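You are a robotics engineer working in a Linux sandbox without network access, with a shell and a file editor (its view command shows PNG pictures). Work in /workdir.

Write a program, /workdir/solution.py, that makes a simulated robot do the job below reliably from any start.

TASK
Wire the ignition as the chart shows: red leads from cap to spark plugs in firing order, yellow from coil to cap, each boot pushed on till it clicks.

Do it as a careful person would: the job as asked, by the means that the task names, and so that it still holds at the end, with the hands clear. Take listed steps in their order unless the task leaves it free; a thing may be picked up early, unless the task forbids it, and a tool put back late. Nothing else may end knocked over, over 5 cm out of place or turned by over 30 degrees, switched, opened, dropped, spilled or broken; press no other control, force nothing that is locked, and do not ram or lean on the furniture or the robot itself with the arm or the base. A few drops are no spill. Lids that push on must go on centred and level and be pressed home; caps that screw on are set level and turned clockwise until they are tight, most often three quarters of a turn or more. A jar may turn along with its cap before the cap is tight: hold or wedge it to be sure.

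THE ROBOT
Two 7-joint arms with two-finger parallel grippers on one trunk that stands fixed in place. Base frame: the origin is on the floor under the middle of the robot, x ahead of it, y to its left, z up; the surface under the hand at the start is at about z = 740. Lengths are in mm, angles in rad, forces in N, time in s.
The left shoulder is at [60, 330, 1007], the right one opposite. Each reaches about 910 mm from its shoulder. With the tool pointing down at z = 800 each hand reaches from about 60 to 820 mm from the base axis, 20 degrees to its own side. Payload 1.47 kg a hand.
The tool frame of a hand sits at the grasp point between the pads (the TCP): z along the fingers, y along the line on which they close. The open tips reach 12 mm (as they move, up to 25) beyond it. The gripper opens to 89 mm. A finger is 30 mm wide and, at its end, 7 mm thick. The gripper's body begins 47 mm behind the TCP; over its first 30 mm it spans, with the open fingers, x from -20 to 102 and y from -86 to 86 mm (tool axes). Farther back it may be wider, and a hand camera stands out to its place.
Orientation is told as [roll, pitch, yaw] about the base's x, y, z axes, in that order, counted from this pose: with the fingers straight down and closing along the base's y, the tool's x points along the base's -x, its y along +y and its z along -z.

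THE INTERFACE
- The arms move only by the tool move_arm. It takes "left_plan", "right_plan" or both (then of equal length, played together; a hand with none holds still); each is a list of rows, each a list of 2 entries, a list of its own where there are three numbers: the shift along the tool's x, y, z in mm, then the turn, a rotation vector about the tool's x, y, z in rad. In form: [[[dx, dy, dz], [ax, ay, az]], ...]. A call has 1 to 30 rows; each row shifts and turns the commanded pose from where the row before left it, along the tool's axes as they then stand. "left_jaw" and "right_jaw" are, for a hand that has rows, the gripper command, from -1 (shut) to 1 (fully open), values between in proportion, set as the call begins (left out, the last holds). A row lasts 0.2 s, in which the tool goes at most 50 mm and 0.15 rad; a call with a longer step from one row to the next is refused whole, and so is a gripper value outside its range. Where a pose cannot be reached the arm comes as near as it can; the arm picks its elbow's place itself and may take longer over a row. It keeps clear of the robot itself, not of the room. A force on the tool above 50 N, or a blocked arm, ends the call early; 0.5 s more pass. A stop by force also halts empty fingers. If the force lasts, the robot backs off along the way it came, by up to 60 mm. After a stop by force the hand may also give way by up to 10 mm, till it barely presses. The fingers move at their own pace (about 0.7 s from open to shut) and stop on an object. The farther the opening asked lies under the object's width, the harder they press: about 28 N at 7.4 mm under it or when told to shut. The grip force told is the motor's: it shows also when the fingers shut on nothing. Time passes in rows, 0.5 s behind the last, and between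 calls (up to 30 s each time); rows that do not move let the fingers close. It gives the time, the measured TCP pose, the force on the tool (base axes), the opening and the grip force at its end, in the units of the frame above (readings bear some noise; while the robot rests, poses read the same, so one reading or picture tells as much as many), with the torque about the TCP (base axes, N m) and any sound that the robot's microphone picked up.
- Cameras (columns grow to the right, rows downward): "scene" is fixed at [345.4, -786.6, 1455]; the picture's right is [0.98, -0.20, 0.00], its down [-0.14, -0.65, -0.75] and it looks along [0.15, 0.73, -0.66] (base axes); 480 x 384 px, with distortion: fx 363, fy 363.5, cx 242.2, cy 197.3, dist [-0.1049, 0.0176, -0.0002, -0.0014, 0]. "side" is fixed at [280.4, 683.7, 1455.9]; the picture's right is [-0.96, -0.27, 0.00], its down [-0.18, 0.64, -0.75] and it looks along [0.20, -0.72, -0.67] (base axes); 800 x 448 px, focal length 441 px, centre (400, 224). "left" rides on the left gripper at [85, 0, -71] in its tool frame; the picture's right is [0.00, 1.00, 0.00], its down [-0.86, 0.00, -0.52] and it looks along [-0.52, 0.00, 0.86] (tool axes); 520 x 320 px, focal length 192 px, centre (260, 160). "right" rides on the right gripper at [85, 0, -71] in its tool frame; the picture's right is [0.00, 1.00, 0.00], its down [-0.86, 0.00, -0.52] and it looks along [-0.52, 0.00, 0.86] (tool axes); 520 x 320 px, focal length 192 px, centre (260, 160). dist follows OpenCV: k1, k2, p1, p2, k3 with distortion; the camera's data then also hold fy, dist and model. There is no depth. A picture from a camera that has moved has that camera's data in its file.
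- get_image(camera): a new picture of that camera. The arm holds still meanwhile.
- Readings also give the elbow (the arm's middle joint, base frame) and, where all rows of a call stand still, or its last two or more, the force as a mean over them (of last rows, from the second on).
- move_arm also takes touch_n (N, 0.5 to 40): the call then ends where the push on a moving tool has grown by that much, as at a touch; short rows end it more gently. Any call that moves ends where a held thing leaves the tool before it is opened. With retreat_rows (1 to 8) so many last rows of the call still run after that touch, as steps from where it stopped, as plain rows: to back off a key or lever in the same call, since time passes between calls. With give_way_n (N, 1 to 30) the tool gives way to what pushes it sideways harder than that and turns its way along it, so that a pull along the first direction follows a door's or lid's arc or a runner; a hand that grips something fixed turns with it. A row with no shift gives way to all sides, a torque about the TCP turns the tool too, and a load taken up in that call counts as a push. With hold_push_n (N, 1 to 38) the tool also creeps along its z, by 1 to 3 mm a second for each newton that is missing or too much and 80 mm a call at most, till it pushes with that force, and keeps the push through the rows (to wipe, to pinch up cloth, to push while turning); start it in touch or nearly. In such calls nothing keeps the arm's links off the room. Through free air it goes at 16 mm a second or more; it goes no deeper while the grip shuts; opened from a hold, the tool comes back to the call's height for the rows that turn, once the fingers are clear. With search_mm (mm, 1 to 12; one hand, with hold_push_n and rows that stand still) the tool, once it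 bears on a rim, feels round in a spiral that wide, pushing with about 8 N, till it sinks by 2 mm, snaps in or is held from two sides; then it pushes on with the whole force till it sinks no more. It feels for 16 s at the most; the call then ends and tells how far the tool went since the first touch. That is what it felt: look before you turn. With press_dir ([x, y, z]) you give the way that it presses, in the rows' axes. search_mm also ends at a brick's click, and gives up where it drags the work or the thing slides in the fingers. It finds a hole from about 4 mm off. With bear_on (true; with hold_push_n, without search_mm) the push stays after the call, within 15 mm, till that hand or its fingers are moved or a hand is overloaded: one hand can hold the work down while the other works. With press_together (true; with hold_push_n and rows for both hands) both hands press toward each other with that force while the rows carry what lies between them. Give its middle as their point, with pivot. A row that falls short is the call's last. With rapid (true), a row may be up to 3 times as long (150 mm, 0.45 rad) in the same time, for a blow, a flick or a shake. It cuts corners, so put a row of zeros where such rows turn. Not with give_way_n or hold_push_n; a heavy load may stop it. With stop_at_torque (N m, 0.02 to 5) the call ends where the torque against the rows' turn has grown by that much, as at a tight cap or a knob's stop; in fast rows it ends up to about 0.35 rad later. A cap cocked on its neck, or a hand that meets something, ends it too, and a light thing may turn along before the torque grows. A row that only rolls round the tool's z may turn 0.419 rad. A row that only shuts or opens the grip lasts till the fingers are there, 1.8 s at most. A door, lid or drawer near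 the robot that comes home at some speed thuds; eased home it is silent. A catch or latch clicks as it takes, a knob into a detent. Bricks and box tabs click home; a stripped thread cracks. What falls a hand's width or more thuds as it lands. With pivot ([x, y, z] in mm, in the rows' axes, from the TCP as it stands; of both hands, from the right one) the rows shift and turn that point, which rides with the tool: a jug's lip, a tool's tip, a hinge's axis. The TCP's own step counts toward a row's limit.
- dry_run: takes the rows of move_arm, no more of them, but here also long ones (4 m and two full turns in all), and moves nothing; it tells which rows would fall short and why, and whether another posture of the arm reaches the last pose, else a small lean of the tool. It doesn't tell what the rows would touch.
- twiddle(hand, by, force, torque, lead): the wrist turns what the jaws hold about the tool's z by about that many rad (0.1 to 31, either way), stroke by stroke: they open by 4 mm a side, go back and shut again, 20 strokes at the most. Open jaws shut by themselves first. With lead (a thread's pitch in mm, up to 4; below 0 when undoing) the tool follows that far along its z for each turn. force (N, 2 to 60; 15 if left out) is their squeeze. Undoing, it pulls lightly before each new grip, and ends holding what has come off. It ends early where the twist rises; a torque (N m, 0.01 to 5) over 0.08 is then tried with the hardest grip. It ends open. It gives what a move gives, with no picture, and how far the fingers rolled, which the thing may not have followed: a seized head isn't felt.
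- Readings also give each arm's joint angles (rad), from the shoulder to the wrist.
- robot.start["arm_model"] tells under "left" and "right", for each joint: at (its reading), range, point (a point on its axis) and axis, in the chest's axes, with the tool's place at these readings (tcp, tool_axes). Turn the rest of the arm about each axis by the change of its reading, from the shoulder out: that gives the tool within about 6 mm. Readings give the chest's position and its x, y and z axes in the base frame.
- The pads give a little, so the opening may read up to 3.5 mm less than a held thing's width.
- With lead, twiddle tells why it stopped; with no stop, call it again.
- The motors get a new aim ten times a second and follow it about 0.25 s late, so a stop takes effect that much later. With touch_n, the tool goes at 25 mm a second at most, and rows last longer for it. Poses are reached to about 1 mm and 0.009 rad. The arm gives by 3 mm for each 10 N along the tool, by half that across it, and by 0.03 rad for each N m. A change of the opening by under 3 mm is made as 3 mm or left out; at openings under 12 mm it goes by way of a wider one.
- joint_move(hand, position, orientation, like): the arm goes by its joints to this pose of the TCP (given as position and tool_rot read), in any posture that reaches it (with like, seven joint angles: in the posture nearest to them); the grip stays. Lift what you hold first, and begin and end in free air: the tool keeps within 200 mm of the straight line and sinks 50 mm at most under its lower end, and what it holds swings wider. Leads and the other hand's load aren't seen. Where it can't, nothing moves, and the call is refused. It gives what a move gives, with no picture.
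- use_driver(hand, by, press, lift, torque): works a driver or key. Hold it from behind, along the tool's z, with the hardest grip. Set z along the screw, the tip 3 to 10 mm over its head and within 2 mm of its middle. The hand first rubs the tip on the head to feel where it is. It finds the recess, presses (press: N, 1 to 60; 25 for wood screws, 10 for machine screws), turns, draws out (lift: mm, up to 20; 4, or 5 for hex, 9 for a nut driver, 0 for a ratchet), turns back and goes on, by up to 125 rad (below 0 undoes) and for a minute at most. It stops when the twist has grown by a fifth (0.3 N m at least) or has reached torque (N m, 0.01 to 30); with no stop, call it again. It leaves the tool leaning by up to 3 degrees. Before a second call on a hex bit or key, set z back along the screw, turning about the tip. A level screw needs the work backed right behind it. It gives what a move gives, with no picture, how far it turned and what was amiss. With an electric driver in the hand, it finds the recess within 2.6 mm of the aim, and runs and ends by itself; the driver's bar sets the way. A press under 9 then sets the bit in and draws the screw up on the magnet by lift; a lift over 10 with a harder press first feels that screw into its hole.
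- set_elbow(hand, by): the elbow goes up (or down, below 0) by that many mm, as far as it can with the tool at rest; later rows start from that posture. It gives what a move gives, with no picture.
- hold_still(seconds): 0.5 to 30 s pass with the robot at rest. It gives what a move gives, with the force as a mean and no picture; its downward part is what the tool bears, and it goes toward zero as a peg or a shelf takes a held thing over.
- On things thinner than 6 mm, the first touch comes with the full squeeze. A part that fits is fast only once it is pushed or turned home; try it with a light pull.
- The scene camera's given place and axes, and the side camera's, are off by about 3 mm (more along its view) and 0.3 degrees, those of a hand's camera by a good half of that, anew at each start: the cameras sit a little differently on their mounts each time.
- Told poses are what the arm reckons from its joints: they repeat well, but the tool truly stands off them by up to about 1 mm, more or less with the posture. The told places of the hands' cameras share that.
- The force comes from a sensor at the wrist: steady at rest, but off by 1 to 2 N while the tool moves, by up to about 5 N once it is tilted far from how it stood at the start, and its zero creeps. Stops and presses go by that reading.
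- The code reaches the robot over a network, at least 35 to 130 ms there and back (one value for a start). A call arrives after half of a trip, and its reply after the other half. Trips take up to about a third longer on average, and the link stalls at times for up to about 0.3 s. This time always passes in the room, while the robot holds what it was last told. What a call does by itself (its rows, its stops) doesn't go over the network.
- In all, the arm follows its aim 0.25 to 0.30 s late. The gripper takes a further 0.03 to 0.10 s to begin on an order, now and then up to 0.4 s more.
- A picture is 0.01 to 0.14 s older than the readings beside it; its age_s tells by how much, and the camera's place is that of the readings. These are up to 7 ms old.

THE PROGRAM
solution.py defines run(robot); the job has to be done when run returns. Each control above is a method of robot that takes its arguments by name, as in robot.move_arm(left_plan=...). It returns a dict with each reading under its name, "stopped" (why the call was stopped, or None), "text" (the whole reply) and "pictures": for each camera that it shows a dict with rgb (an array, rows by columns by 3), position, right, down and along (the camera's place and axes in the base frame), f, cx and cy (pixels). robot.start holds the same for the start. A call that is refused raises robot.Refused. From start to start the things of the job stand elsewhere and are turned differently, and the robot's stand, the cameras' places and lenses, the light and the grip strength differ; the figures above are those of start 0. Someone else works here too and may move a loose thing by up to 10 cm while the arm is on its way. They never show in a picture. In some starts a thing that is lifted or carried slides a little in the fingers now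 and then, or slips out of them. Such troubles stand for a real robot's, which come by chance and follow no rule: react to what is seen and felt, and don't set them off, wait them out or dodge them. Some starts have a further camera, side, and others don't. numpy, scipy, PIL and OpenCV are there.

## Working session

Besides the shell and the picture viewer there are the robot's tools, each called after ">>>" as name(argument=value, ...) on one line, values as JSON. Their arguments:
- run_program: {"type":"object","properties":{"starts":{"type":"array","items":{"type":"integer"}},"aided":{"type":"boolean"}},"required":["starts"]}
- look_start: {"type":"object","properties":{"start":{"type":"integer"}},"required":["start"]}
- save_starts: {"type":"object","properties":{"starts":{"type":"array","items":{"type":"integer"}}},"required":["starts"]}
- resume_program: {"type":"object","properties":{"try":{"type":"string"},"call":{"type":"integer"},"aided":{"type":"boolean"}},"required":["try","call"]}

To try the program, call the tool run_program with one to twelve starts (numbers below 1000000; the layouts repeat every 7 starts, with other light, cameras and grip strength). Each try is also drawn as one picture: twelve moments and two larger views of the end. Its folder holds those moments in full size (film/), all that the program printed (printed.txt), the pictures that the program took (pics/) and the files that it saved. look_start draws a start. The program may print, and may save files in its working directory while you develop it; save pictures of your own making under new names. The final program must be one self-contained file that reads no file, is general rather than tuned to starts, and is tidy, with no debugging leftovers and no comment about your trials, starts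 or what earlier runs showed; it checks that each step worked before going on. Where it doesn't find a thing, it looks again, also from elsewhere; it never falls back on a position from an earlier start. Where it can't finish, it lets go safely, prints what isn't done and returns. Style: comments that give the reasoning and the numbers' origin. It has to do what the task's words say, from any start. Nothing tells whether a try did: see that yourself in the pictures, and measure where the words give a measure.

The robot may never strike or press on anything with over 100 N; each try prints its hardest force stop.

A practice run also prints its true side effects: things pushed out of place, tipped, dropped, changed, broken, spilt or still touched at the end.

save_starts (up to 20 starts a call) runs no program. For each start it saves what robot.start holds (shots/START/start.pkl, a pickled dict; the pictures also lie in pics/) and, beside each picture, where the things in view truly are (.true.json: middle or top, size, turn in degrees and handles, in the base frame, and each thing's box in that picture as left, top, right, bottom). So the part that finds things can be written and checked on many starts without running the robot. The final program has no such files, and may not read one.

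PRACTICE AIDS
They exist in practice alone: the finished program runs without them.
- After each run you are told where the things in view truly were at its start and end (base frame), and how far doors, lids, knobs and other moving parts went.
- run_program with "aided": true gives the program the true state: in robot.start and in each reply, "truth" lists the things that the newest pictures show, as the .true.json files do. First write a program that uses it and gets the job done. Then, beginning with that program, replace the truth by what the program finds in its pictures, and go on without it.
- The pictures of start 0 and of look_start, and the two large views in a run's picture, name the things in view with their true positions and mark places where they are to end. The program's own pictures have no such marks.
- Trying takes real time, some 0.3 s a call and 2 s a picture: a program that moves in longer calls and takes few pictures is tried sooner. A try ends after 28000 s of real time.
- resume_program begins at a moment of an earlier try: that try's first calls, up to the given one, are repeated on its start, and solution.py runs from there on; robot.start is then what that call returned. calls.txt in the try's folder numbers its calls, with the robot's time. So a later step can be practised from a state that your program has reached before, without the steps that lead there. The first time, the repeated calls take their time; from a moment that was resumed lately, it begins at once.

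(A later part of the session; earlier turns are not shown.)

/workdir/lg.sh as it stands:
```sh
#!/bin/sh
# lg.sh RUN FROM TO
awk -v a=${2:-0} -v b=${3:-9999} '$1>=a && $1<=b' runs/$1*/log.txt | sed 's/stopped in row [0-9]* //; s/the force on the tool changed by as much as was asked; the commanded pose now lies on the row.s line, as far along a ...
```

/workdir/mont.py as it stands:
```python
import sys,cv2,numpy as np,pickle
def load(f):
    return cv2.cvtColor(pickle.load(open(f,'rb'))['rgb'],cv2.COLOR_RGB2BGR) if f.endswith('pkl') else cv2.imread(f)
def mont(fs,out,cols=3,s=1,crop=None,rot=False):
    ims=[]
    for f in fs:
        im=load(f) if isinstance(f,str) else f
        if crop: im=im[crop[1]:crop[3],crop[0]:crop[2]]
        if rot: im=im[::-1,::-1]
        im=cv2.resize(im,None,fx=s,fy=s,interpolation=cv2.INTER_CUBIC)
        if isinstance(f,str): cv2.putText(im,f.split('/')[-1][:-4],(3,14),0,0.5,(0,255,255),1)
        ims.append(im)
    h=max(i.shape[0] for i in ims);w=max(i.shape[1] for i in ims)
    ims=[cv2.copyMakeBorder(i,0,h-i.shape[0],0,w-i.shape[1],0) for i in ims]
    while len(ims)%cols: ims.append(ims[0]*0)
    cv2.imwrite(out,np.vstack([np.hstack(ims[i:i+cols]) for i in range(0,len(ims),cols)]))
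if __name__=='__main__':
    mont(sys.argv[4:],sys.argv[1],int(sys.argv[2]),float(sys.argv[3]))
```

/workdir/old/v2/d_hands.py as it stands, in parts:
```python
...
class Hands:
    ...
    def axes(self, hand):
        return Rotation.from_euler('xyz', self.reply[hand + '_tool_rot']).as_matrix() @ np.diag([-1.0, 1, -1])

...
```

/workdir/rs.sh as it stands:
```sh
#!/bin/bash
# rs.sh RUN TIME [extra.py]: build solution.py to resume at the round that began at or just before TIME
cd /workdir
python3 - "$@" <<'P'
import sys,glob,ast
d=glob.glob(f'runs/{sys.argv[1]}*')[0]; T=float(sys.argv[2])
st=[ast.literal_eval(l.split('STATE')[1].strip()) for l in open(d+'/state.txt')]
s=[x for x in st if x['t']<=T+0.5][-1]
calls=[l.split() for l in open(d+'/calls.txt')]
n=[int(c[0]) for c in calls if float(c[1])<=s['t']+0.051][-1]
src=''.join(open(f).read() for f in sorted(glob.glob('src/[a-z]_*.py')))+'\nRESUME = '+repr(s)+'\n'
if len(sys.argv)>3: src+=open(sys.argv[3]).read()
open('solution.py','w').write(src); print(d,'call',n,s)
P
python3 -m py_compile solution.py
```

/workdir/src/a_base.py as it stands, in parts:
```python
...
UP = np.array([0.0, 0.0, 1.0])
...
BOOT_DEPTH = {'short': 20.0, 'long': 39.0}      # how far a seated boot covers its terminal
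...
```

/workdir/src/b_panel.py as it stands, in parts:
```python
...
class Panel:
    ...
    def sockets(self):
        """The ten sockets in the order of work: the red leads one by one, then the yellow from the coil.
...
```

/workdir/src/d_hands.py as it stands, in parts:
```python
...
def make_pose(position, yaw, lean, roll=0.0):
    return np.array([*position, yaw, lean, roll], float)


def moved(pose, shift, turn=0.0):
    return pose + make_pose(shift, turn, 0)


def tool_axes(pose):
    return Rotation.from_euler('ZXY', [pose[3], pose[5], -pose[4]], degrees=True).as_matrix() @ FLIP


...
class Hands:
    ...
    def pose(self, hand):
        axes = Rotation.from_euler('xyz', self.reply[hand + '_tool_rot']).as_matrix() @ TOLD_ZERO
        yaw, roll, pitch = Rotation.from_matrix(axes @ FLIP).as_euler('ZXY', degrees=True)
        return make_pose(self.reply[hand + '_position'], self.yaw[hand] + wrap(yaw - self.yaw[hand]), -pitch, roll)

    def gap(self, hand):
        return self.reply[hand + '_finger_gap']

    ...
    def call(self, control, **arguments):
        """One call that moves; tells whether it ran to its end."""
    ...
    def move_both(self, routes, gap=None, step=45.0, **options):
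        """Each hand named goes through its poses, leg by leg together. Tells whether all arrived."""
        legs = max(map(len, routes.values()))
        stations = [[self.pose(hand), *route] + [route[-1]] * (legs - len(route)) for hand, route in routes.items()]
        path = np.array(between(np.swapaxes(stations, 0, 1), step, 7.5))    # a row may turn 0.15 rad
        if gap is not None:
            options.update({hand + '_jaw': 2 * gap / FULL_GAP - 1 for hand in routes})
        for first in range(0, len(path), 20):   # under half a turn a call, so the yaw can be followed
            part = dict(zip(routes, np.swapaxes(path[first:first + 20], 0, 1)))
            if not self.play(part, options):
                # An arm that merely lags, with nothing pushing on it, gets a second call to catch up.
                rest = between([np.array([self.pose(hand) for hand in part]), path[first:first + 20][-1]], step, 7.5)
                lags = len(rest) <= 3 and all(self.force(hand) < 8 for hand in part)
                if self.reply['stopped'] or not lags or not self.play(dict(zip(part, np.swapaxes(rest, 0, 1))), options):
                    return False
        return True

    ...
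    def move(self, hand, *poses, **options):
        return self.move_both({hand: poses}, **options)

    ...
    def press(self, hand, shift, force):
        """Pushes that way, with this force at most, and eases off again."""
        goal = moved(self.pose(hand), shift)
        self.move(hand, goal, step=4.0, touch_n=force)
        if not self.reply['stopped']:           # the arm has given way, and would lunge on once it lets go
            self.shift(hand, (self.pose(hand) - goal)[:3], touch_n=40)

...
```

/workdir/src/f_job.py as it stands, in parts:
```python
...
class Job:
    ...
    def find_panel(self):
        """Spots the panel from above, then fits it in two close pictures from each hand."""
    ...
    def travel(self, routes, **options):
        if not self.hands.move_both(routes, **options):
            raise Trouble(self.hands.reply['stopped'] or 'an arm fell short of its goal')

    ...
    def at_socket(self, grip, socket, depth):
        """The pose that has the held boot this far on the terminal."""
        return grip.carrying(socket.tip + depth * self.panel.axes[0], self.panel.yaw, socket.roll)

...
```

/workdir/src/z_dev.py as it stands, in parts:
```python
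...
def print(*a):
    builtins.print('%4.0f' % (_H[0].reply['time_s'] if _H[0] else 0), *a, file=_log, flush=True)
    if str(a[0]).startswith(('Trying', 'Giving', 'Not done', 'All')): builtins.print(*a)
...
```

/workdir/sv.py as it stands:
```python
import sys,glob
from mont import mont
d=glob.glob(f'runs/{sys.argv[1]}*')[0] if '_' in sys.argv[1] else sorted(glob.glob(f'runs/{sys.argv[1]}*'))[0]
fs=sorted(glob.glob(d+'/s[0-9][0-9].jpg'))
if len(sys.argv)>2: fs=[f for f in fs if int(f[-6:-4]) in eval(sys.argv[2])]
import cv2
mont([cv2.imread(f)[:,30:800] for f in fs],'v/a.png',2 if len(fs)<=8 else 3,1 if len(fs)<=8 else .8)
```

```bash
cd /workdir && python3 - <<'E'
p='src/d_hands.py'; s=open(p).read()
s=s.replace("if self.reply['stopped'] or not lags or not","if self.reply['stopped'] or 'touch_n' in options or not lags or not")
open(p,'w').write(s)
E
awk '$2>543 && $2<556' runs/019_start21/calls.txt; tail -3 runs/019_start21/state.txt | head -1 | cut -c1-300
cat > exp13.py <<'E'
VERBOSE = 0
def run(robot):
    job = Job(robot); job.find_panel(); hands = job.hands; hands.yaw = {'left': 0, 'right': 0}
    sock = job.sockets[-1]; inward = job.panel.axes[0]
    hands.move('left', make_pose((440, 330, 960), -60, 50), make_pose((500, 215, 830), -80, 80))
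    n = [0]
    def rep(tag):
        r = robot.get_image(camera='left'); p = hands.pose('right')
        T = [t for t in r['truth'] if 'boot' in t['name']]; t = min(T, key=lambda t: np.linalg.norm(t['centre'] - sock.tip))
        print(tag, p, hands.reply['right_wrist_force'], hands.reply['right_wrist_torque'], hands.gap('right'), t['centre'], t['tilt'], hands.reply.get('heard'))
        cv2.imwrite('l%02d.png' % n[0], np.asarray(r['pictures']['left']['rgb'])[..., ::-1])
        cv2.imwrite('r%02d.png' % n[0], np.asarray(robot.get_image(camera='right')['pictures']['right']['rgb'])[..., ::-1]); n[0] += 1
    rep('start')
    ax = tool_axes(hands.pose('right'))
    for d in (10, 10, 4, 3, 3, 3, 3, 3, 3):
        hands.call(robot.move_arm, right_plan=[[(d / 2 * inward @ ax).tolist(), [0, 0, 0]]] * 2)
        rep(d)
E
./rs.sh 019_start21 514 exp13.py
```

```text
344 544.9 s move_arm
345 545.0 s get_image
346 546.8 s move_arm
347 547.6 s move_arm
348 549.8 s move_arm
349 551.6 s move_arm
350 553.0 s move_arm
351 554.0 s move_arm
352 555.0 s move_arm
 615 STATE {'t': 614.8, 'panel': [559.54, 25.97, 0.18, 740.0, 22.26], 'table': [290.0, -638.0, 538.0], 'shift': {'left': -0.56, 'right': -0.11}, 'filled': [True, True, True, True, True, True, True, True, True, False], 'yaw': {'left': 0, 'right': 0}, 'free': {1: [488.0, -410.0, 749.0], 0: [488.0, -41
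runs/019_start21 call 316 {'t': 503.1, 'panel': [559.54, 25.97, 0.18, 740.0, 22.26], 'table': [290.0, -638.0, 538.0], 'shift': {'left': -0.56, 'right': -0.11}, 'filled': [True, True, True, True, True, True, True, True, False, False], 'yaw': {'left': -96, 'right': 0}, 'free': {1: [488.0, -410.0, 749.0], 0: [488.0, -410.0, 749.0], 3: [414.0, -355.0, 749.0], 2: [414.0, -355.0, 749.0], 5: [373.0, -407.0, 749.0], 4: [373.0, -407.0, 749.0], 7: [321.0, -355.0, 749.0], 6: [321.0, -355.0, 749.0]}}
```

>>> resume_program(try="019_start21", call=347, aided=true)

```text
start 21: the program ran to its end; ended at 562 s after 30 calls; force stops 0; side effects: ig lead coil b is still touched; ig lead0 is still touched; picture: runs/020_start21/film.png
truly, at the start (base frame, mm): red plug lead middle [321.0, 55.0, 745.0]; short boot middle [326.0, 315.0, 750.0], turned 179.0 degrees; long boot middle [315.0, -214.0, 749.0], turned -1.0 degrees; red plug lead middle [376.0, -128.0, 745.0]; short boot middle [380.0, 132.0, 750.0], turned 179.0 degrees; long boot middle [372.0, -397.0, 749.0], turned -1.0 degrees; red plug lead middle [530.0, 45.0, 745.0]; short boot middle [528.0, 305.0, 750.0], turned 179.0 degrees; long boot middle [529.0, -225.0, 749.0], turned 0.0 degrees; red plug lead middle [489.0, -101.0, 745.0]; short boot middle [549.0, 151.0, 750.0], turned -29.0 degrees; long boot middle [432.0, -364.0, 749.0], turned 168.0 degrees; yellow coil lead middle [579.0, 119.0, 745.0]; short boot middle [613.0, 301.0, 750.0], turned -9.0 degrees; short boot middle [546.0, -63.0, 750.0], turned 167.0 degrees
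truly, at the end (base frame, mm): red plug lead middle [433.0, -16.0, 796.0]; short boot middle [570.0, 40.0, 859.0], turned -47.0 degrees; long boot middle [557.0, -90.0, 802.0], turned -90.0 degrees; red plug lead middle [435.0, -92.0, 788.0]; short boot middle [570.0, -10.0, 838.0], turned -68.0 degrees; long boot middle [558.0, -202.0, 802.0], turned -91.0 degrees; red plug lead middle [441.0, -122.0, 771.0]; short boot middle [570.0, 11.0, 789.0], turned 91.0 degrees; long boot middle [558.0, -258.0, 802.0], turned 89.0 degrees; red plug lead middle [436.0, -33.0, 777.0]; short boot middle [570.0, 60.0, 810.0], turned -82.0 degrees; long boot middle [560.0, -146.0, 802.0], turned -90.0 degrees; yellow coil lead middle [465.0, 92.0, 804.0]; short boot middle [564.0, 155.0, 803.0], turned -112.0 degrees; short boot middle [556.0, 27.0, 820.0], turned -132.0 degrees
```

```bash
cd /workdir && ./lg.sh 020_start21 0 9999 200; python3 -c "
import cv2,glob
from mont import mont
d='runs/020_start21/'
ims=[cv2.resize(cv2.imread(d+'l%02d.png'%i)[20:220,130:400],None,fx=2,fy=2,interpolation=cv2.INTER_CUBIC) for i in (0,3,6,9)]+[cv2.resize(cv2.imread(d+'r%02d.png'%i)[80:280,125:395],None,fx=2,fy=2,interpolation=cv2.INTER_CUBIC) for i in (0,9)]
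mont(ims,'v/a.png',2,1)"
```

```text
 551 start [503.8  17.8 841.8   0.4  14.6  22.5] [-0.2, -0.7, -0.7] [0.07, -0.02, 0.01] 19.2 [529.0, 25.0, 824.0] 90 None
 552 10 [513.5  18.6 841.6   0.3  14.6  22.5] [0.0, -0.7, -0.8] [0.04, 0.01, 0.02] 19.2 [538.0, 26.0, 824.0] 90 None
 553 10 [522.8  18.3 841.2   0.2  14.6  22.4] [-2.3, -1.9, 0.3] [0.01, 0.01, -0.02] 19.2 [548.0, 25.0, 824.0] 91 None
 555 4 [524.7  18.3 839.9   0.5  14.5  22.5] [-6.1, -2.8, 0.6] [0.03, 0.01, -0.06] 19.2 [550.0, 26.0, 823.0] 93 None
 556 3 [527.2  18.2 840.2   0.5  14.6  22.6] [-7.5, -2.8, 1.1] [-0.01, 0.02, -0.07] 19.2 [552.0, 26.0, 823.0] 93 None
 557 3 [527.7  18.3 839.7   0.5  14.2  22.6] [-10.2, -3.3, 1.0] [-0.04, 0.11, -0.06] 19.2 [553.0, 26.0, 822.0] 95 None
 558 3 [529.   18.7 838.8   0.5  14.   22.5] [-13.4, -4.1, 0.9] [-0.01, 0.19, -0.06] 19.2 [553.0, 26.0, 822.0] 97 None
 559 3 [529.8  19.4 837.9   0.6  13.7  22.5] [-17.3, -4.8, 1.6] [0.03, 0.23, 0.0] 18.9 [554.0, 26.0, 821.0] 99 None
 561 3 [531.2  20.  836.7   0.6  13.4  22.4] [-18.5, -4.4, 1.1] [0.03, 0.24, 0.03] 18.9 [555.0, 27.0, 820.0] 102 None
 562 3 [533.   20.3 836.4   0.7  13.2  22.4] [-22.2, -5.7, 2.1] [0.01, 0.31, 0.02] 19.2 [556.0, 27.0, 820.0] 103 None
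```

View /workdir/v/a.png

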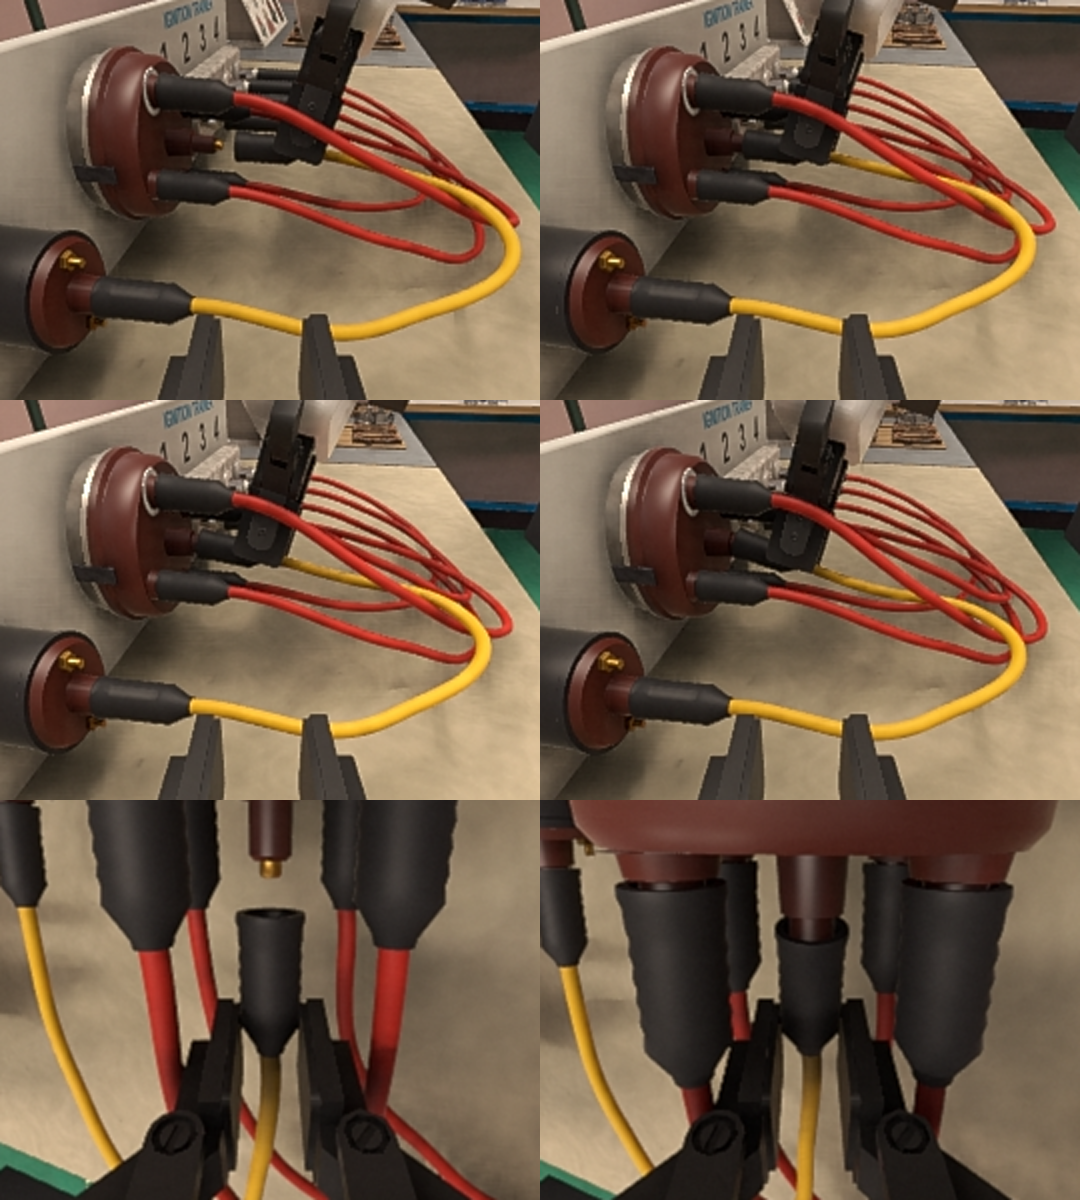

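```bash
cd /workdir && for s in 20 21 22 23 24 25 26; do echo == $s; grep "held\|plug \[\|Trying\|thud\|left the" runs/019_start$s/log.txt | awk '/plug \[/{printf "\n%s %s%s%s%s:", $1, $3,$4,$5,$8; next} /held \[/{sub(/.*held/,""); gsub(/ +/," "); printf "%s", $0; next} {printf " <%s>", substr($0,1,60)}' | cut -c1-230; echo; done
```

```text
== 20

196 [('left','captower4',: [ 13.4 -0.4 -20.6] tilt 96 [ 14.4 8.3 -18.7] tilt 96
227 [('right','plug4',-414.,: [ 12.1 0.9 -21.6] tilt 91 [ 11.7 -0.6 -21.8] tilt 91
257 [('left','captower2',: [ 13.5 -0.1 -21.2] tilt 90 [ 14. 0.4 -20.9] tilt 91 < 282 Trying again: the lead for the plug 2 is not to be seen>
292 [('right','plug2',-356.,: [ 11.8 1. -20.8] tilt 90 [ 11.6 -0.7 -20.9] tilt 89
325 [('left','captower3',: [ 15.1 -0.2 -21.3] tilt 90 [ 16.1 0.4 -20.9] tilt 90 < 349 Trying again: the lead for the plug 3 is not to be seen>
358 [('right','plug3',-401.,: [ 12.8 0.5 -21. ] tilt 90 [ 12.3 -1.1 -20.6] tilt 90
389 [('left','captower1',: [ 13. -0.2 -20.7] tilt 90 [ 14.2 -0.7 -21.1] tilt 91 < 411 Trying again: the lead for the plug 1 is not to be seen> < 414 Trying again: the lead for the plug 1 is not to be seen> < 417 Trying again: the 
428 [('right','plug1',-352.,: [ 10.7 -0.4 -21.6] tilt 90 [ 10.2 0.6 -22.3] tilt 91
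481 [('left','coil',array([362.,94),: [ 23.2 -0.5 -19.4] tilt 91 [ 31.6 -1. -12.3] tilt 91 [ 22.4 0.4 -18.7] tilt 91 [ 30.6 4.6 -10.3] tilt 92 < 583 Trying again: the boot did not go on the cap's middle t> < 586       stop None th

== 21

242 [('left','captower4',: [ 12.8 -0.3 -19.8] tilt 90 [ 13.4 8.9 -18.2] tilt 91
272 [('right','plug4',-410.,: [ 11.1 -0.3 -21.2] tilt 90 [ 11.2 -0.6 -22. ] tilt 89
305 [('left','captower2',: [ 14.4 0.2 -20.4] tilt 90 [ 13.9 0.6 -20.8] tilt 90
335 [('right','plug2',-355.,: [ 11.8 -0.6 -20. ] tilt 90 [ 11.8 -0.9 -20.2] tilt 90
369 [('left','captower3',: [ 13.9 -0.5 -21. ] tilt 90 [ 14.2 0.3 -20.8] tilt 90
400 [('right','plug3',-407.,: [ 11.8 -0.4 -20.9] tilt 90 [ 11.7 -0.5 -20.7] tilt 91
432 [('left','captower1',: [ 13.7 0.3 -21.3] tilt 90 [ 12.7 1. -20.9] tilt 90
459 [('right','plug1',-355.,: [ 13. 0.2 -20.4] tilt 90 [ 13.1 -0.3 -20.4] tilt 91
514 [('left','coil',array([362.,90),: [ 22.8 0.1 -18.9] tilt 90 [ 24.9 0.4 -19.6] tilt 90 [ 23.1 0.7 -18.9] tilt 90 [ 25.2 7.4 -17.2] tilt 91 < 600 Trying again: the boot did not go on the cap's middle t> < 612       stop None thu

== 22

439 [('left','captower4',: [ 15.5 -0.2 -20.5] tilt 95 [ 16.2 8.5 -18. ] tilt 95
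491 [('right','plug4',-379.,: [ 10.8 0.7 -21.4] tilt 92 [ 11.3 1. -21.1] tilt 92
522 [('left','captower2',: [ 15.6 -0. -20.4] tilt 90 [ 15.9 0.4 -19.8] tilt 92
551 [('right','plug2',-355.,: [ 11.7 0.4 -20.8] tilt 90 [ 11.5 0.7 -21. ] tilt 90
584 [('left','captower3',: [ 16.1 -0. -20.8] tilt 90 [ 15.9 0.6 -20.3] tilt 90
632 [('right','plug3',-384.,: [ 10.1 1. -21.6] tilt 90 [ 10.3 0.2 -21.7] tilt 90
663 [('left','captower1',: [ 17.3 0.4 -21. ] tilt 90 [ 16.8 0. -20.6] tilt 90
694 [('right','plug1',-357.,: [ 12.2 0. -20.8] tilt 91 [ 11.9 1. -21.6] tilt 91
746 [('left','coil',array([359.,87),: [ 24.8 -0.2 -19.5] tilt 90 [ 23.2 -1. -19.2] tilt 90 [ 25. 0.2 -18.2] tilt 91 [ 23.2 8. -17.9] tilt 90 < 830 Trying again: the boot did not go on the cap's middle t> < 841       stop None thud

== 23
 <  98 Trying again: a finger landed on something>
336 [('left','captower4',: [ 15.5 -0.6 -19.6] tilt 97 [ 15.6 8.8 -17.1] tilt 97
368 [('right','plug4',-416.,: [ 9.7 -0.3 -21.8] tilt 90 [ 9.5 0.1 -21.7] tilt 90
399 [('left','captower2',: [ 14.5 -0.8 -20.6] tilt 90 [ 14.4 0.3 -19.8] tilt 92
432 [('right','plug2',-356.,: [ 11.9 0. -20.9] tilt 90 [ 11.3 -0.7 -20.7] tilt 90
464 [('left','captower3',: [ 15.8 0.1 -20.5] tilt 90 [ 15.8 0.7 -20.5] tilt 90
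492 [('right','plug3',-404.,: [ 9.9 0.4 -21. ] tilt 90 [ 9.9 -0.4 -21.5] tilt 90
522 [('left','captower1',: [ 15.7 -0.6 -20.9] tilt 90 [ 15.8 -0. -20.7] tilt 91
549 [('right','plug1',-353.,: [ 9.8 -0.2 -20.5] tilt 90 [ 10.5 -0.7 -20.7] tilt 90
618 [('left','coil',array([388.,83),: [ 24.3 -0.5 -20. ] tilt 90 [ 21.4 0.8 -18.9] tilt 90 [ 24.4 0. -20.9] tilt 90 [ 22.3 7.2 -17.9] tilt 91

== 24

263 [('left','captower4',: [ 13.1 0.8 -18.6] tilt 97 [ 12.9 7.1 -16.2] tilt 97
295 [('right','plug4',-412.,: [ 10.4 -0.1 -20.5] tilt 91 [ 10.8 -0.2 -21.1] tilt 91
324 [('left','captower2',: [ 14.3 0.5 -21. ] tilt 90 [ 14.2 0.1 -21.2] tilt 91
356 [('right','plug2',-356.,: [ 11.1 0.4 -21.9] tilt 90 [ 10.7 -0.3 -21.2] tilt 90
406 [('left','captower3',: [ 13.3 0.1 -20. ] tilt 91 [ 13.4 -0.9 -20.4] tilt 92
434 [('right','plug3',-402.,: [ 9.4 -0.3 -20.9] tilt 90 [ 10.1 -0.6 -22. ] tilt 90
468 [('left','captower1',: [ 12.8 0.9 -21. ] tilt 90 [ 12.1 -0.8 -20.9] tilt 91
496 [('right','plug1',-357.,: [ 9.3 0.5 -21.4] tilt 90 [ 9.9 -0.6 -20.1] tilt 94
560 [('left','coil',array([375.,81),: [ 24.2 -0.8 -19.9] tilt 90 [ 22.6 0.1 -19.5] tilt 90 [ 23.4 -0.4 -19.1] tilt 90 [ 22.9 6.8 -18.1] tilt 90 < 639 Trying again: the boot did not go on the cap's middle t> < 651       stop None t

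== 25

364 [('left','captower4',: [ 15.3 -1.3 -20.3] tilt 94 [ 16.7 9.3 -18.2] tilt 95
394 [('right','plug4',-417.,: [ 10.9 0.4 -21.4] tilt 90 [ 10.5 0.2 -20.9] tilt 90
424 [('left','captower2',: [ 14.3 -0.8 -20.2] tilt 90 [ 14.4 0.3 -20.2] tilt 91
454 [('right','plug2',-360.,: [ 10.9 -0.2 -21.3] tilt 90 [ 10.9 0.5 -21.8] tilt 90
486 [('left','captower3',: [ 14.8 -1. -19.7] tilt 90 [ 15.5 0.7 -19.4] tilt 90
516 [('right','plug3',-408.,: [ 10.1 0. -21.6] tilt 90 [ 9.6 0.5 -21.9] tilt 90
578 [('left','captower1',: [ 14.2 -0.6 -21.3] tilt 90 [ 14.9 0.2 -20.7] tilt 90
606 [('right','plug1',-358.,: [ 10. -0.2 -21.6] tilt 90 < 615       stop stopped in row 10 (right hand): the held thi> < 615 Trying again: stopped in row 10 (right hand): the held > < 619 Trying again: the lead for the plug 1 is n
631 [('right','plug1',-314.,: [ 9.7 -0.1 -21.9] tilt 90 [ 10. 0.4 -20.9] tilt 90
683 [('left','coil',array([360.,85),: [ 25.1 -0.7 -18.4] tilt 90 [ 23. 0. -18.2] tilt 90 [ 25.3 0.3 -17.9] tilt 91 [ 24.2 7.7 -16.9] tilt 94 < 775 Trying again: the boot did not go on the cap's middle t> < 787       stop None thud

== 26
 < 100 Trying again: a finger landed on something>
290 [('left','captower4',: [ 11.2 -0.1 -20.3] tilt 90 [ 11.6 8.3 -18. ] tilt 91 < 312 Trying again: the lead for the plug 4 is not to be seen>
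322 [('right','plug4',-402.,: [ 14.3 -0.2 -20. ] tilt 89 [ 13.5 0.5 -20.1] tilt 89
352 [('left','captower2',: [ 11.6 -0.9 -21.3] tilt 90 [ 11.8 0.1 -20.8] tilt 91
383 [('right','plug2',-355.,: [ 14.1 0.2 -20.8] tilt 90 [ 15.4 -0.4 -20.7] tilt 92
414 [('left','captower3',: [ 12.8 -0.9 -20.9] tilt 90 [ 13.3 -0.2 -21. ] tilt 91 < 437 Trying again: the lead for the plug 3 is not to be seen>
447 [('right','plug3',-406.,: [ 14.5 -0.3 -20.8] tilt 90 [ 14.6 0.7 -21.2] tilt 90
478 [('left','captower1',: [ 12.2 -0.5 -20.5] tilt 90 [ 13.5 -0.1 -20.2] tilt 91 < 500 Trying again: the lead for the plug 1 is not to be seen>
508 [('right','plug1',-351.,: [ 14.7 -0.1 -21.4] tilt 91 [ 14.9 -0.3 -21.3] tilt 91 < 560 Trying again: the boot did not go on the plug 1> < 573 Trying again: the lead for the plug 1 is not to be seen> < 576 Trying again: the lead
585 [('right','plug1',-350.,: [ 15. -0.6 -21.3] tilt 90 [ 14.6 0.3 -20.5] tilt 95
638 [('left','coil',array([365.,86),: [ 22.5 -0.3 -19.6] tilt 90 [ 27.8 -0.6 -19.2] tilt 90 [ 23.8 -0.4 -19.7] tilt 91 [ 27. 7.7 -18.8] tilt 89 < 698 Trying again: the boot did not go on the cap's middle t> < 710       stop None t
```

```bash
cd /workdir && ./lg.sh 019_start26 305 600 180 | grep -v "OFF\|joint_move\|held\|ahead\|later" | head -70
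```

```text
 305    sunk 15.8 [15.8  0.2 -0.8 -0.1 -0.2  0.3] [0.4, -1.3, 2.4] []
 307       stop (left hand): touch snap
 307    push [20.3  0.3 -0.6 -0.1 -0.1  0. ] [7.2, -3.4, -1.8] ['snap']
 312 SURVEY 14 r-2 L(333,-402,-91) S(334,124,91) | r-1 S(369,113,91) L(379,-413,-90) | r-3 L(422,-397,-89) S(423,129,95) | y-4 S(350,495,118) S(533,170,-60)
 312 Trying again: the lead for the plug 4 is not to be seen
 316 SURVEY 15 r-5 L(332,-403,-90) S(334,124,94) | r-4 S(370,113,94) L(379,-413,-90) | r-5 S(423,130,97) L(422,-397,-91) | y-3 S(351,495,120) S(534,169,-62) | r3 L(472,-402,-68)
 322 plug [('right', 'plug 4', ([ 472., -402.,  749.]), -68)]
 337    sunk 28.6 [28.6 -0.1 -2.6  0.  -0.4  0.1] [1.3, 0.3, -4.6] []
 339       stop (right hand): touch snap
 339    push [33.6 -0.5 -2.1  0.  -0.1  0.2] [7.4, 1.9, -6.2] ['snap']
 345 SURVEY 16 r-1 S(334,124,92) L(332,-402,-92) | r-0 L(378,-413,-91) S(368,113,91) | r-0 L(422,-397,-89) S(422,129,94) | y-2 S(533,170,-62) S(350,496,118)
 352 plug [('left', 'cap tower for plug 2', ([422., 129., 750.]), 94)]
 368    sunk 14.9 [14.9  0.4 -1.1  0.2  0.   0.2] [-0.3, -0.7, -0.6] []
 370       stop (left hand): touch snap
 370    push [19.5  0.3 -1.4  0.3  0.3  0.1] [6.1, -2.7, -3.4] ['snap']
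 376 SURVEY 17 r-2 S(334,124,94) L(332,-402,-91) | r-3 L(378,-413,-92) S(369,113,93) | r8 L(420,-355,-76) | y-4 S(350,495,118) S(533,170,-63)
 383 plug [('right', 'plug 2', ([ 420., -355.,  749.]), -76)]
 399    sunk 28.8 [28.8 -0.4 -1.4  0.1 -0.5  0.2] [1.2, 1.2, -4.0] []
 400       stop (right hand): touch snap
 400    push [33.4 -0.1 -1.4 -0.  -0.2  0.2] [8.0, 1.8, -5.3] ['snap']
 407 SURVEY 18 r-1 S(334,124,94) L(332,-402,-90) | r-1 L(378,-413,-90) S(369,113,92) | y-0 S(350,496,119) S(533,170,-61)
 414 plug [('left', 'cap tower for plug 3', ([369., 113., 750.]), 92)]
 430    sunk 14.9 [14.9  0.7 -0.8  0.2  0.   0.5] [-1.6, 0.4, -0.4] []
 431       stop (left hand): touch snap
 431    push [20.1  0.7 -0.8  0.1  0.4  0.3] [5.8, -2.0, -3.0] ['snap']
 437 SURVEY 19 r-2 L(333,-402,-91) S(334,124,90) | y-2 S(533,170,-60) S(350,495,119)
 437 Trying again: the lead for the plug 3 is not to be seen
 441 SURVEY 20 r-5 L(332,-403,-89) S(334,124,91) | r8 L(378,-406,-83) | y-2 S(351,494,118) S(534,169,-62)
 447 plug [('right', 'plug 3', ([ 378., -406.,  749.]), -83)]
 463    sunk 27.3 [27.3  0.2 -1.4  0.1 -0.3 -0.2] [0.7, -0.6, -3.6] []
 464       stop (right hand): touch snap
 464    push [33.3 -0.1 -1.2  0.1 -0.6  0. ] [8.7, 1.8, -6.2] ['snap']
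 471 SURVEY 21 r-1 S(334,124,91) L(332,-401,-91) | y-1 S(350,495,118) S(533,170,-62)
 478 plug [('left', 'cap tower for plug 1', ([334., 124., 750.]), 91)]
 493    sunk 15.5 [15.5  0.5 -0.9 -0.3 -0.1  0.1] [-0.2, -1.5, 0.4] []
 494       stop (left hand): touch snap
 494    push [20.   0.4 -1.1 -0.1  0.   0.2] [6.1, -3.2, -1.6] ['snap']
 500 SURVEY 22 y-2 S(350,495,117) S(533,170,-61)
 500 Trying again: the lead for the plug 1 is not to be seen
 503 SURVEY 23 y-3 S(351,494,118) S(534,169,-61) | r9 L(323,-351,-101)
 508 plug [('right', 'plug 1', ([ 323., -351.,  749.]), -101)]
 522    sunk -4.0 [-4.  -0.6 -0.5 -0.  -0.1  0.2] [-2.0, -1.0, -0.3] []
 526    sunk -4.1 [-4.1  0.1 -0.2  0.   0.1  0.1] [-3.4, -1.2, 0.6] []
 530    sunk 24.5 [24.5 -0.1 -3.1  0.1 -0.3 -0.2] [2.7, -0.5, -2.8] []
 531    push [26.6 -0.2 -2.7  0.1 -0.5 -0.3] [-2.9, -1.1, 0.1] []
 532    push [27.  -0.  -2.9  0.2 -0.8 -0.6] [-3.5, -2.0, 1.6] []
 536    sunk -3.8 [-3.8  0.1 -1.2 -0.3  0.2 -0.1] [-1.6, -0.7, -0.8] []
 539    sunk -3.8 [-3.8 -0.1 -0.5 -0.3 -0.2 -0. ] [-1.3, -0.9, -0.4] []
 544    sunk 31.0 [31.   2.6  3.4  0.4  0.3  0.3] [-1.1, -1.3, 0.5] []
 546    push [42.   4.4  4.3  0.4  0.3  0.3] [-0.5, -0.2, 0.0] []
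 548    push [52.9  7.   4.6  0.4  0.3  0.2] [-0.7, -0.6, 0.1] []
 553    sunk 23.3 [23.3 -0.3 -0.2 -0.1 -0.1  0.1] [2.2, -0.2, -1.6] []
 555    push [27.  -0.2  0.4  0.1 -0.5  0. ] [-1.7, -0.9, 0.4] []
 556    push [27.4 -0.  -0.  -0.1 -0.9  0. ] [-2.5, -0.5, 1.4] []
 560 Trying again: the boot did not go on the plug 1
 573 SURVEY 24 y-3 S(349,495,118) S(533,170,-61)
 573 Trying again: the lead for the plug 1 is not to be seen
 576 SURVEY 25 y-2 S(350,495,118) S(534,169,-62)
 576 Trying again: the lead for the plug 1 is not to be seen
 578 SURVEY 26 y-4 S(533,170,-62) S(350,495,118)
 578 Trying again: the lead for the plug 1 is not to be seen
 580 SURVEY 27 y-2 S(533,169,-60) S(350,495,119) | r8 L(322,-350,-104)
 585 plug [('right', 'plug 1', ([ 322., -350.,  749.]), -104)]
```

```bash
cd /workdir && python3 sv.py 019_start26 '[14,15,22,23]'; ls runs/019_start26/pics | sed -n '1,6p'; ls runs/019_start26/pics | wc -l
```

```text
000_left.json
000_left.png
000_right.json
000_right.png
000_scene.json
000_scene.png
244
```

View /workdir/v/a.png

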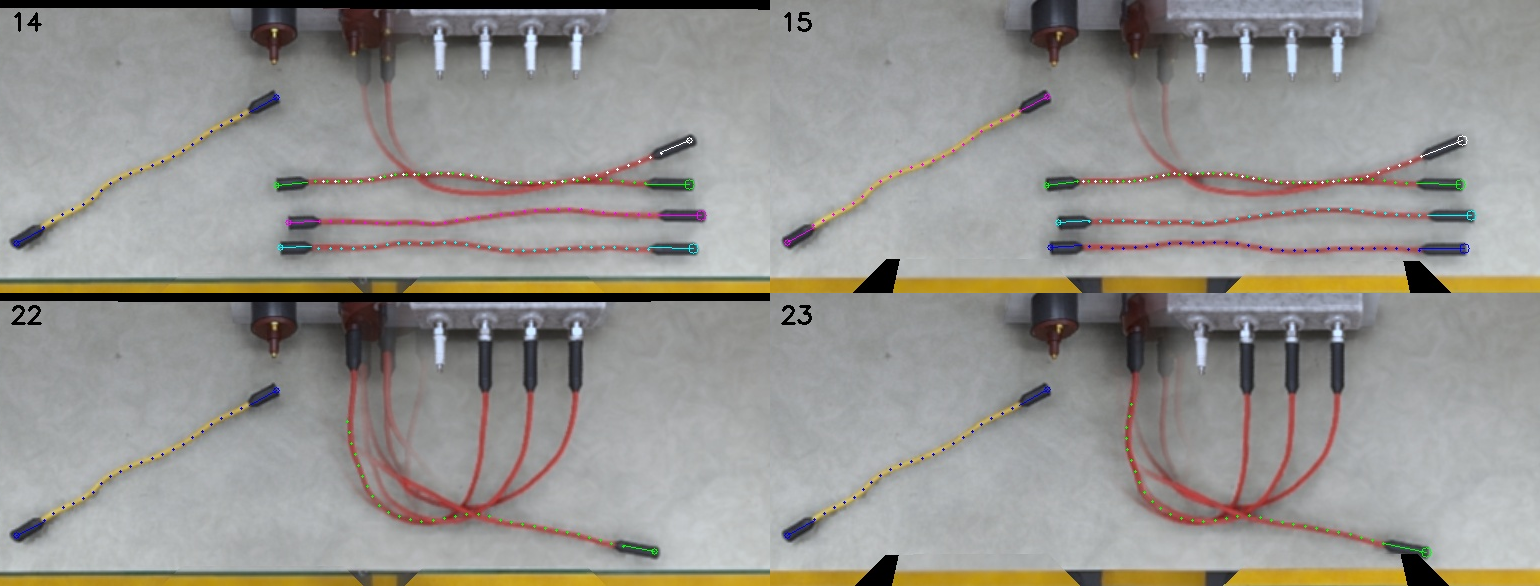

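```bash
cd /workdir && grep -h "panel" runs/019_start2*/log.txt | cut -c1-170; grep -h "sunk" runs/019_start2*/log.txt runs/016*/log.txt | awk '{gsub(/[\[\],]/," "); if ($3>26 && $3<40) {n++; z+=$6; y+=$5; fy+=$11; fz+=$12} else if ($3>11 && $3<19) {m++; z2+=$6; y2+=$5; fy2+=$11; fz2+=$12}} END {print n,y/n,z/n,fy/n,fz/n; print m,y2/m,z2/m,fy2/m,fz2/m}'
cat > exp14.py <<'E'
def push_on(self, hand, grip, socket):
    hands, inward, depth = self.hands, self.panel.axes[0], BOOT_DEPTH[socket.boot]
    aim = self.at_socket(grip, socket, 0.0)
    def truth():
        r = hands.robot.get_image(camera=hand); T = [t for t in r['truth'] if 'boot' in t['name']]
        t = min(T, key=lambda t: np.linalg.norm(t['centre'] - socket.tip + 10 * inward)); return t['centre'], t['tilt']
    self.travel({hand: [moved(aim, -10 * inward)]}, step=20.0)
    print('free', socket.name, socket.tip, (hands.pose(hand) - aim)[:3], hands.reply[hand + '_wrist_force'], *truth())
    def go(d):
        hands.call(hands.robot.move_arm, **{hand + '_plan': [[(np.array(d) / 2 @ tool_axes(hands.pose(hand))).tolist(), [0, 0, 0]]] * 2})
        print('    ', d, (hands.pose(hand) - aim)[:3], hands.reply[hand + '_wrist_force'], *truth())
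    go((0, 0, -1.5)); go((depth - 1, 0, 0))
    for d in (2, 2, 2, -6, -2, -2, -2, 6): go((0, 0, d))
    for d in (3, 2, -5, -3, -2, 5): go((0, d, 0))
    hands.move(hand, moved(aim, (depth + 6) * inward - 1.5 * UP), step=5.0, touch_n=8)
    hands.press(hand, 12 * inward, 16); hands.press(hand, 12 * inward, 26)
Job.push_on = push_on
Job.MAX_ROUNDS = 2
E
./rs.sh 019_start21 236 exp14.py
```

```text
  23 panel [559.8  24.8 740. ] -0.07 21.8 (np.float64(290.0), np.float64(-636.0), np.float64(542.0)) {'left': np.float64(0.5619146722164632), 'right': np.float64(1.404786
  25 panel [559.5  26.  740. ] 0.18 22.3 (np.float64(290.0), np.float64(-638.0), np.float64(538.0)) {'left': np.float64(-0.5619146722164153), 'right': np.float64(-0.11238
  23 panel [561.4  24.2 740. ] -0.0 22.1 (np.float64(290.0), np.float64(-636.0), np.float64(538.0)) {'left': np.float64(1.348595213319478), 'right': np.float64(2.39558633
  24 panel [558.1  25.1 740. ] -0.05 22.0 (np.float64(288.0), np.float64(-644.0), np.float64(538.0)) {'left': np.float64(-0.22476586888655173), 'right': np.float64(2.3955
  24 panel [560.2  25.8 740. ] -0.01 21.7 (np.float64(290.0), np.float64(-640.0), np.float64(536.0)) {'left': np.float64(-0.2809573361081957), 'right': np.float64(0.67429
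  24 panel [561.2  25.4 740. ] -0.01 21.7 (np.float64(292.0), np.float64(-640.0), np.float64(534.0)) {'left': np.float64(-1.1238293444328544), 'right': np.float64(-0.0561
  23 panel [562.   25.3 740. ] -0.14 22.1 (np.float64(292.0), np.float64(-634.0), np.float64(538.0)) {'left': np.float64(-0.3371488033298396), 'right': np.float64(-1.4047
39 0.174359 -1.50769 0.782051 -3.32821
61 0.121311 -1.17377 -0.540984 -1.67705
runs/019_start21 call 136 {'t': 232.6, 'panel': [559.54, 25.97, 0.18, 740.0, 22.26], 'table': [290.0, -638.0, 538.0], 'shift': {'left': -0.56, 'right': -0.11}, 'filled': [False, False, False, False, False, False, False, False, False, False], 'yaw': {'left': 123, 'right': 0}, 'free': {}}
```

>>> resume_program(try="019_start21", call=136, aided=true)

```text
start 21: the program ran to its end; ended at 333 s after 110 calls; force stops 0; side effects: none; picture: runs/021_start21/film.png
truly, at the start (base frame, mm): red plug lead middle [321.0, 55.0, 745.0]; short boot middle [326.0, 315.0, 750.0], turned 179.0 degrees; long boot middle [315.0, -214.0, 749.0], turned -1.0 degrees; red plug lead middle [376.0, -128.0, 745.0]; short boot middle [380.0, 132.0, 750.0], turned 179.0 degrees; long boot middle [372.0, -397.0, 749.0], turned -1.0 degrees; red plug lead middle [530.0, 45.0, 745.0]; short boot middle [528.0, 305.0, 750.0], turned 179.0 degrees; long boot middle [529.0, -225.0, 749.0], turned 0.0 degrees; red plug lead middle [489.0, -101.0, 745.0]; short boot middle [549.0, 151.0, 750.0], turned -29.0 degrees; long boot middle [432.0, -364.0, 749.0], turned 168.0 degrees; yellow coil lead middle [579.0, 119.0, 745.0]; short boot middle [613.0, 301.0, 750.0], turned -9.0 degrees; short boot middle [546.0, -63.0, 750.0], turned 167.0 degrees
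truly, at the end (base frame, mm): red plug lead middle [329.0, -147.0, 745.0]; short boot middle [323.0, 113.0, 750.0], turned -180.0 degrees; long boot middle [334.0, -416.0, 749.0], turned 0.0 degrees; red plug lead middle [378.0, -144.0, 745.0]; short boot middle [379.0, 116.0, 750.0], turned 179.0 degrees; long boot middle [376.0, -413.0, 749.0], turned -5.0 degrees; red plug lead middle [443.0, -121.0, 769.0]; short boot middle [570.0, 11.0, 788.0], turned 82.0 degrees; long boot middle [560.0, -258.0, 802.0], turned 89.0 degrees; red plug lead middle [419.0, -144.0, 745.0]; short boot middle [412.0, 116.0, 750.0], turned -179.0 degrees; long boot middle [423.0, -413.0, 749.0], turned 1.0 degrees; yellow coil lead middle [437.0, 329.0, 745.0]; short boot middle [347.0, 491.0, 750.0], turned -151.0 degrees; short boot middle [516.0, 162.0, 750.0], turned 27.0 degrees
Giving up: too many tries
Not done: no boot on the cap tower for plug 2
Not done: no boot on the plug 2
Not done: no boot on the cap tower for plug 3
Not done: no boot on the plug 3
Not done: no boot on the cap tower for plug 1
Not done: no boot on the plug 1
Not done: no boot on the coil
Not done: no boot on the cap's middle tower
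```

```bash
cd /workdir && ./lg.sh 021_start21 0 9999 160 | grep -v "SURVEY\|OFF\|joint"
```

```text
 242 plug [('left', 'cap tower for plug 4', ([474., 117., 750.]), 88)]
 248       held [ 13.3  -0.1 -20.5] tilt 90
 248    ahead [((36.6), (36.625), 13.3)]
 252       held [ 13.7   9.2 -19.7] tilt 91
 252    later 36.875 13.3
 255 free cap tower for plug 4 [571.6  11.6 789.8] [-9.7 -0.4  0.1] [-0.1, -0.2, -0.2] [538.0, 12.0, 789.0] 90
 256      (0, 0, -1.5) [-9.6 -0.5 -2.1] [-0.4, 0.0, 0.0] [538.0, 12.0, 787.0] 90
 258      (19.0, 0, 0) [ 9.2 -0.5 -1.5] [-0.2, -0.6, -0.6] [557.0, 12.0, 787.0] 90
 259      (0, 0, 2) [ 9.6 -0.4  0.5] [-0.4, -0.3, -0.2] [557.0, 12.0, 789.0] 90
 260      (0, 0, 2) [ 9.2 -0.4  1.3] [-0.7, -0.8, -2.9] [557.0, 12.0, 790.0] 90
 261      (0, 0, 2) [ 9.2 -0.7  2.3] [-2.8, -1.0, -6.2] [557.0, 11.0, 791.0] 89
 263      (0, 0, -6) [ 8.6 -0.5 -1.7] [-0.7, -0.6, 2.6] [556.0, 11.0, 787.0] 89
 264      (0, 0, -2) [ 7.9 -0.9 -2.4] [-1.8, -0.6, 4.6] [556.0, 11.0, 787.0] 89
 265      (0, 0, -2) [ 7.6 -1.2 -3.3] [-2.4, 0.1, 6.3] [555.0, 11.0, 786.0] 91
 266      (0, 0, -2) [ 8.1 -0.8 -5.8] [-3.2, 0.9, 6.7] [556.0, 11.0, 783.0] 97
 268      (0, 0, 6) [ 9.4 -0.4 -2. ] [0.0, -0.5, -0.7] [557.0, 12.0, 787.0] 97
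 269      (0, 3, 0) [ 8.9  1.7 -1.8] [-1.1, -2.5, -2.2] [557.0, 13.0, 787.0] 96
 270      (0, 2, 0) [ 8.5  2.2 -2. ] [-1.1, -4.2, -2.2] [556.0, 14.0, 787.0] 96
 271      (0, -5, 0) [ 9.8  0.4 -2. ] [-0.5, 0.3, -0.5] [557.0, 12.0, 787.0] 97
 272      (0, -3, 0) [ 9.4 -1.6 -2.6] [-0.9, 3.0, -1.3] [557.0, 10.0, 787.0] 96
 273      (0, -2, 0) [ 9.1 -2.4 -2.8] [-3.3, 6.1, 0.3] [557.0, 10.0, 787.0] 96
 274      (0, 5, 0) [ 8.7 -1.2 -2.1] [-0.5, 0.0, -0.9] [556.0, 11.0, 787.0] 96
 277       stop (left hand): touch snap
 292 plug [('right', 'plug 4', ([ 488., -411.,  749.]), -67)]
 299       held [ 10.4   0.7 -21.7] tilt 90
 299    ahead [((41.4), (39.875), 17.6)]
 302       held [ 11.1   0.6 -21.7] tilt 90
 302    later 40.875 17.6
 306 free plug 4 [ 551.4 -257.1  804.7] [-9.1 -0.   0.5] [-0.5, -0.2, -0.6] [511.0, -257.0, 805.0] 90
 307      (0, 0, -1.5) [-9.4  0.2 -0.7] [-0.4, -0.1, -0.6] [511.0, -257.0, 804.0] 90
 308      (38.0, 0, 0) [26.1 -0.1 -1.5] [-3.5, -1.1, -0.6] [547.0, -258.0, 802.0] 89
 309      (0, 0, 2) [27.4 -0.4 -1.4] [-3.0, 0.2, -6.1] [548.0, -258.0, 803.0] 89
 310      (0, 0, 2) [27.9 -0.1  1.1] [-2.9, 0.2, -6.2] [548.0, -258.0, 805.0] 85
 311      (0, 0, 2) [28.4 -0.2  2.7] [-1.4, 0.2, -8.7] [549.0, -258.0, 806.0] 81
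 312      (0, 0, -6) [28.4 -0.   2.3] [-4.9, -1.7, 0.4] [549.0, -258.0, 806.0] 82
 313      (0, 0, -2) [28.9  0.1  1.9] [-4.2, -1.9, 3.7] [550.0, -258.0, 805.0] 82
 314      (0, 0, -2) [29.6  0.1  0.9] [-3.8, -2.1, 4.5] [550.0, -258.0, 805.0] 84
 315      (0, 0, -2) [29.9 -0.1 -1.8] [-2.3, -1.7, 4.4] [551.0, -258.0, 802.0] 89
 316      (0, 0, 6) [29.8 -0.  -1.1] [2.0, 0.3, -4.0] [550.0, -258.0, 803.0] 88
 318      (0, 3, 0) [29.6  0.6 -1.1] [0.2, -4.3, -1.2] [550.0, -257.0, 803.0] 88
 319      (0, 2, 0) [29.6  0.8 -1.1] [-0.6, -5.6, -0.8] [550.0, -257.0, 803.0] 88
 320      (0, -5, 0) [29.5  0.1 -1.1] [1.6, -0.6, -1.7] [550.0, -258.0, 803.0] 88
 321      (0, -3, 0) [27.8 -0.5 -1.1] [2.7, 3.6, -1.5] [548.0, -258.0, 803.0] 88
 322      (0, -2, 0) [27.8 -0.8 -1.1] [2.1, 5.2, -1.7] [548.0, -258.0, 803.0] 88
 323      (0, 5, 0) [27.8 -0.1 -1.1] [0.1, 0.4, -0.5] [548.0, -258.0, 803.0] 88
 327       stop None snap
 332 Giving up: too many tries
 333 Not done: no boot on the cap tower for plug 2
 333 Not done: no boot on the plug 2
 333 Not done: no boot on the cap tower for plug 3
 333 Not done: no boot on the plug 3
 333 Not done: no boot on the cap tower for plug 1
 333 Not done: no boot on the plug 1
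 333 Not done: no boot on the coil
 333 Not done: no boot on the cap's middle tower
```

```bash
cd /workdir && cat dev.py | head -40; ls runs/019_start26/pics | sed -n '7,30p' | tr '\n' ' '; head -16 runs/019_start26/calls.txt | tr '\n' ';'
```

```text
import glob,pickle,json,sys,time,os
exec(''.join(open(f).read() for f in sorted(glob.glob('/workdir/src/[a-y]_*.py'))))
from mont import mont
np.set_printoptions(precision=1,suppress=True,linewidth=160)
def pk(k,n): return pickle.load(open(f'/workdir/runs/008_start{k}/{n}.pkl','rb'))
def png(f):
    p=json.load(open(f[:-4]+'.json'));p['rgb']=cv2.imread(f)[...,::-1].copy();return p
def show(view,s=3,crop=None):
    im=np.clip(view.rgb[...,::-1]*150,0,255).astype('u1');return cv2.resize(im,None,fx=s,fy=s,interpolation=cv2.INTER_CUBIC)
def dots(im,view,P,s=3,col=(0,255,0),r=2):
    u,v=view.project(np.asarray(P).reshape(-1,3))
    for a,b in zip(u,v): cv2.circle(im,(int(round((a+.5)*s-.5)),int(round((b+.5)*s-.5))),r,col,-1)
def setup(k):
    sh={h:camera_side_shift([pk(k,'p0_'+h),pk(k,'p1_'+h)]) for h in('left','right')}
    return sh
def draw(scene,leads,s=1.0):
    xs,ys=np.arange(680,270,-1/s),np.arange(600,-680,-1/s)
    P=grid(xs,ys,[TABLE_Z+6]).reshape(len(xs),len(ys),3);ims=[];w=[]
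    for v in scene.views:
        ims.append(v.at(v.rgb,P));w.append((v.sees(P)*(0.02+(v.at(v.maps,P)[...,3]>.5))/np.linalg.norm(P-v.position,axis=-1)**12)[...,None])
    im=sum(a*b for a,b in zip(ims,w))/(sum(w)+1e-60);im=np.clip(im[...,::-1]*160,0,255).astype('u1').copy()
    im[~scene.sample(P)['seen']]//=2
    px=lambda p:(int((600-p[1])*s),int((680-p[0])*s))
    C=[(255,0,0),(0,255,0),(255,255,0),(255,0,255),(255,255,255),(0,128,255),(0,0,0)]
    for i,l in enumerate(leads):
        c=C[i%7]
        for p in l.path[::2]: cv2.circle(im,px(p),1,c,-1)
        for b in l.boots:
            cv2.line(im,px(b.rear),px(b.mouth),c,1);cv2.circle(im,px(b.mouth),3,c,1)
            cv2.putText(im,b.kind[0].upper()+'%.2f'%b.fit,px(b.middle+[14,25,0]),0,.4,c)
        cv2.putText(im,'%s%.0f'%(l.colour[0],l.cost),px(l.path[len(l.path)//3]+[6,0,0]),0,.45,c)
    return im
000_side.json 000_side.png 004_left.json 004_left.png 005_right.json 005_right.png 009_left.json 009_left.png 011_left.json 011_left.png 016_right.json 016_right.png 018_right.json 018_right.png 022_left.json 022_left.png 023_right.json 023_right.png 026_right.json 026_right.png 037_left.json 037_left.png 038_right.json 038_right.png 1 4.6 s move_arm;2 6.4 s move_arm;3 6.4 s get_image;4 6.5 s get_image;5 11.0 s move_arm;6 12.6 s move_arm;7 12.6 s get_image;8 13.8 s move_arm;9 13.9 s get_image;10 15.1 s move_arm;11 17.7 s move_arm;12 20.2 s move_arm;13 20.3 s get_image;14 21.4 s move_arm;15 21.5 s get_image;16 23.0 s move_arm;
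```

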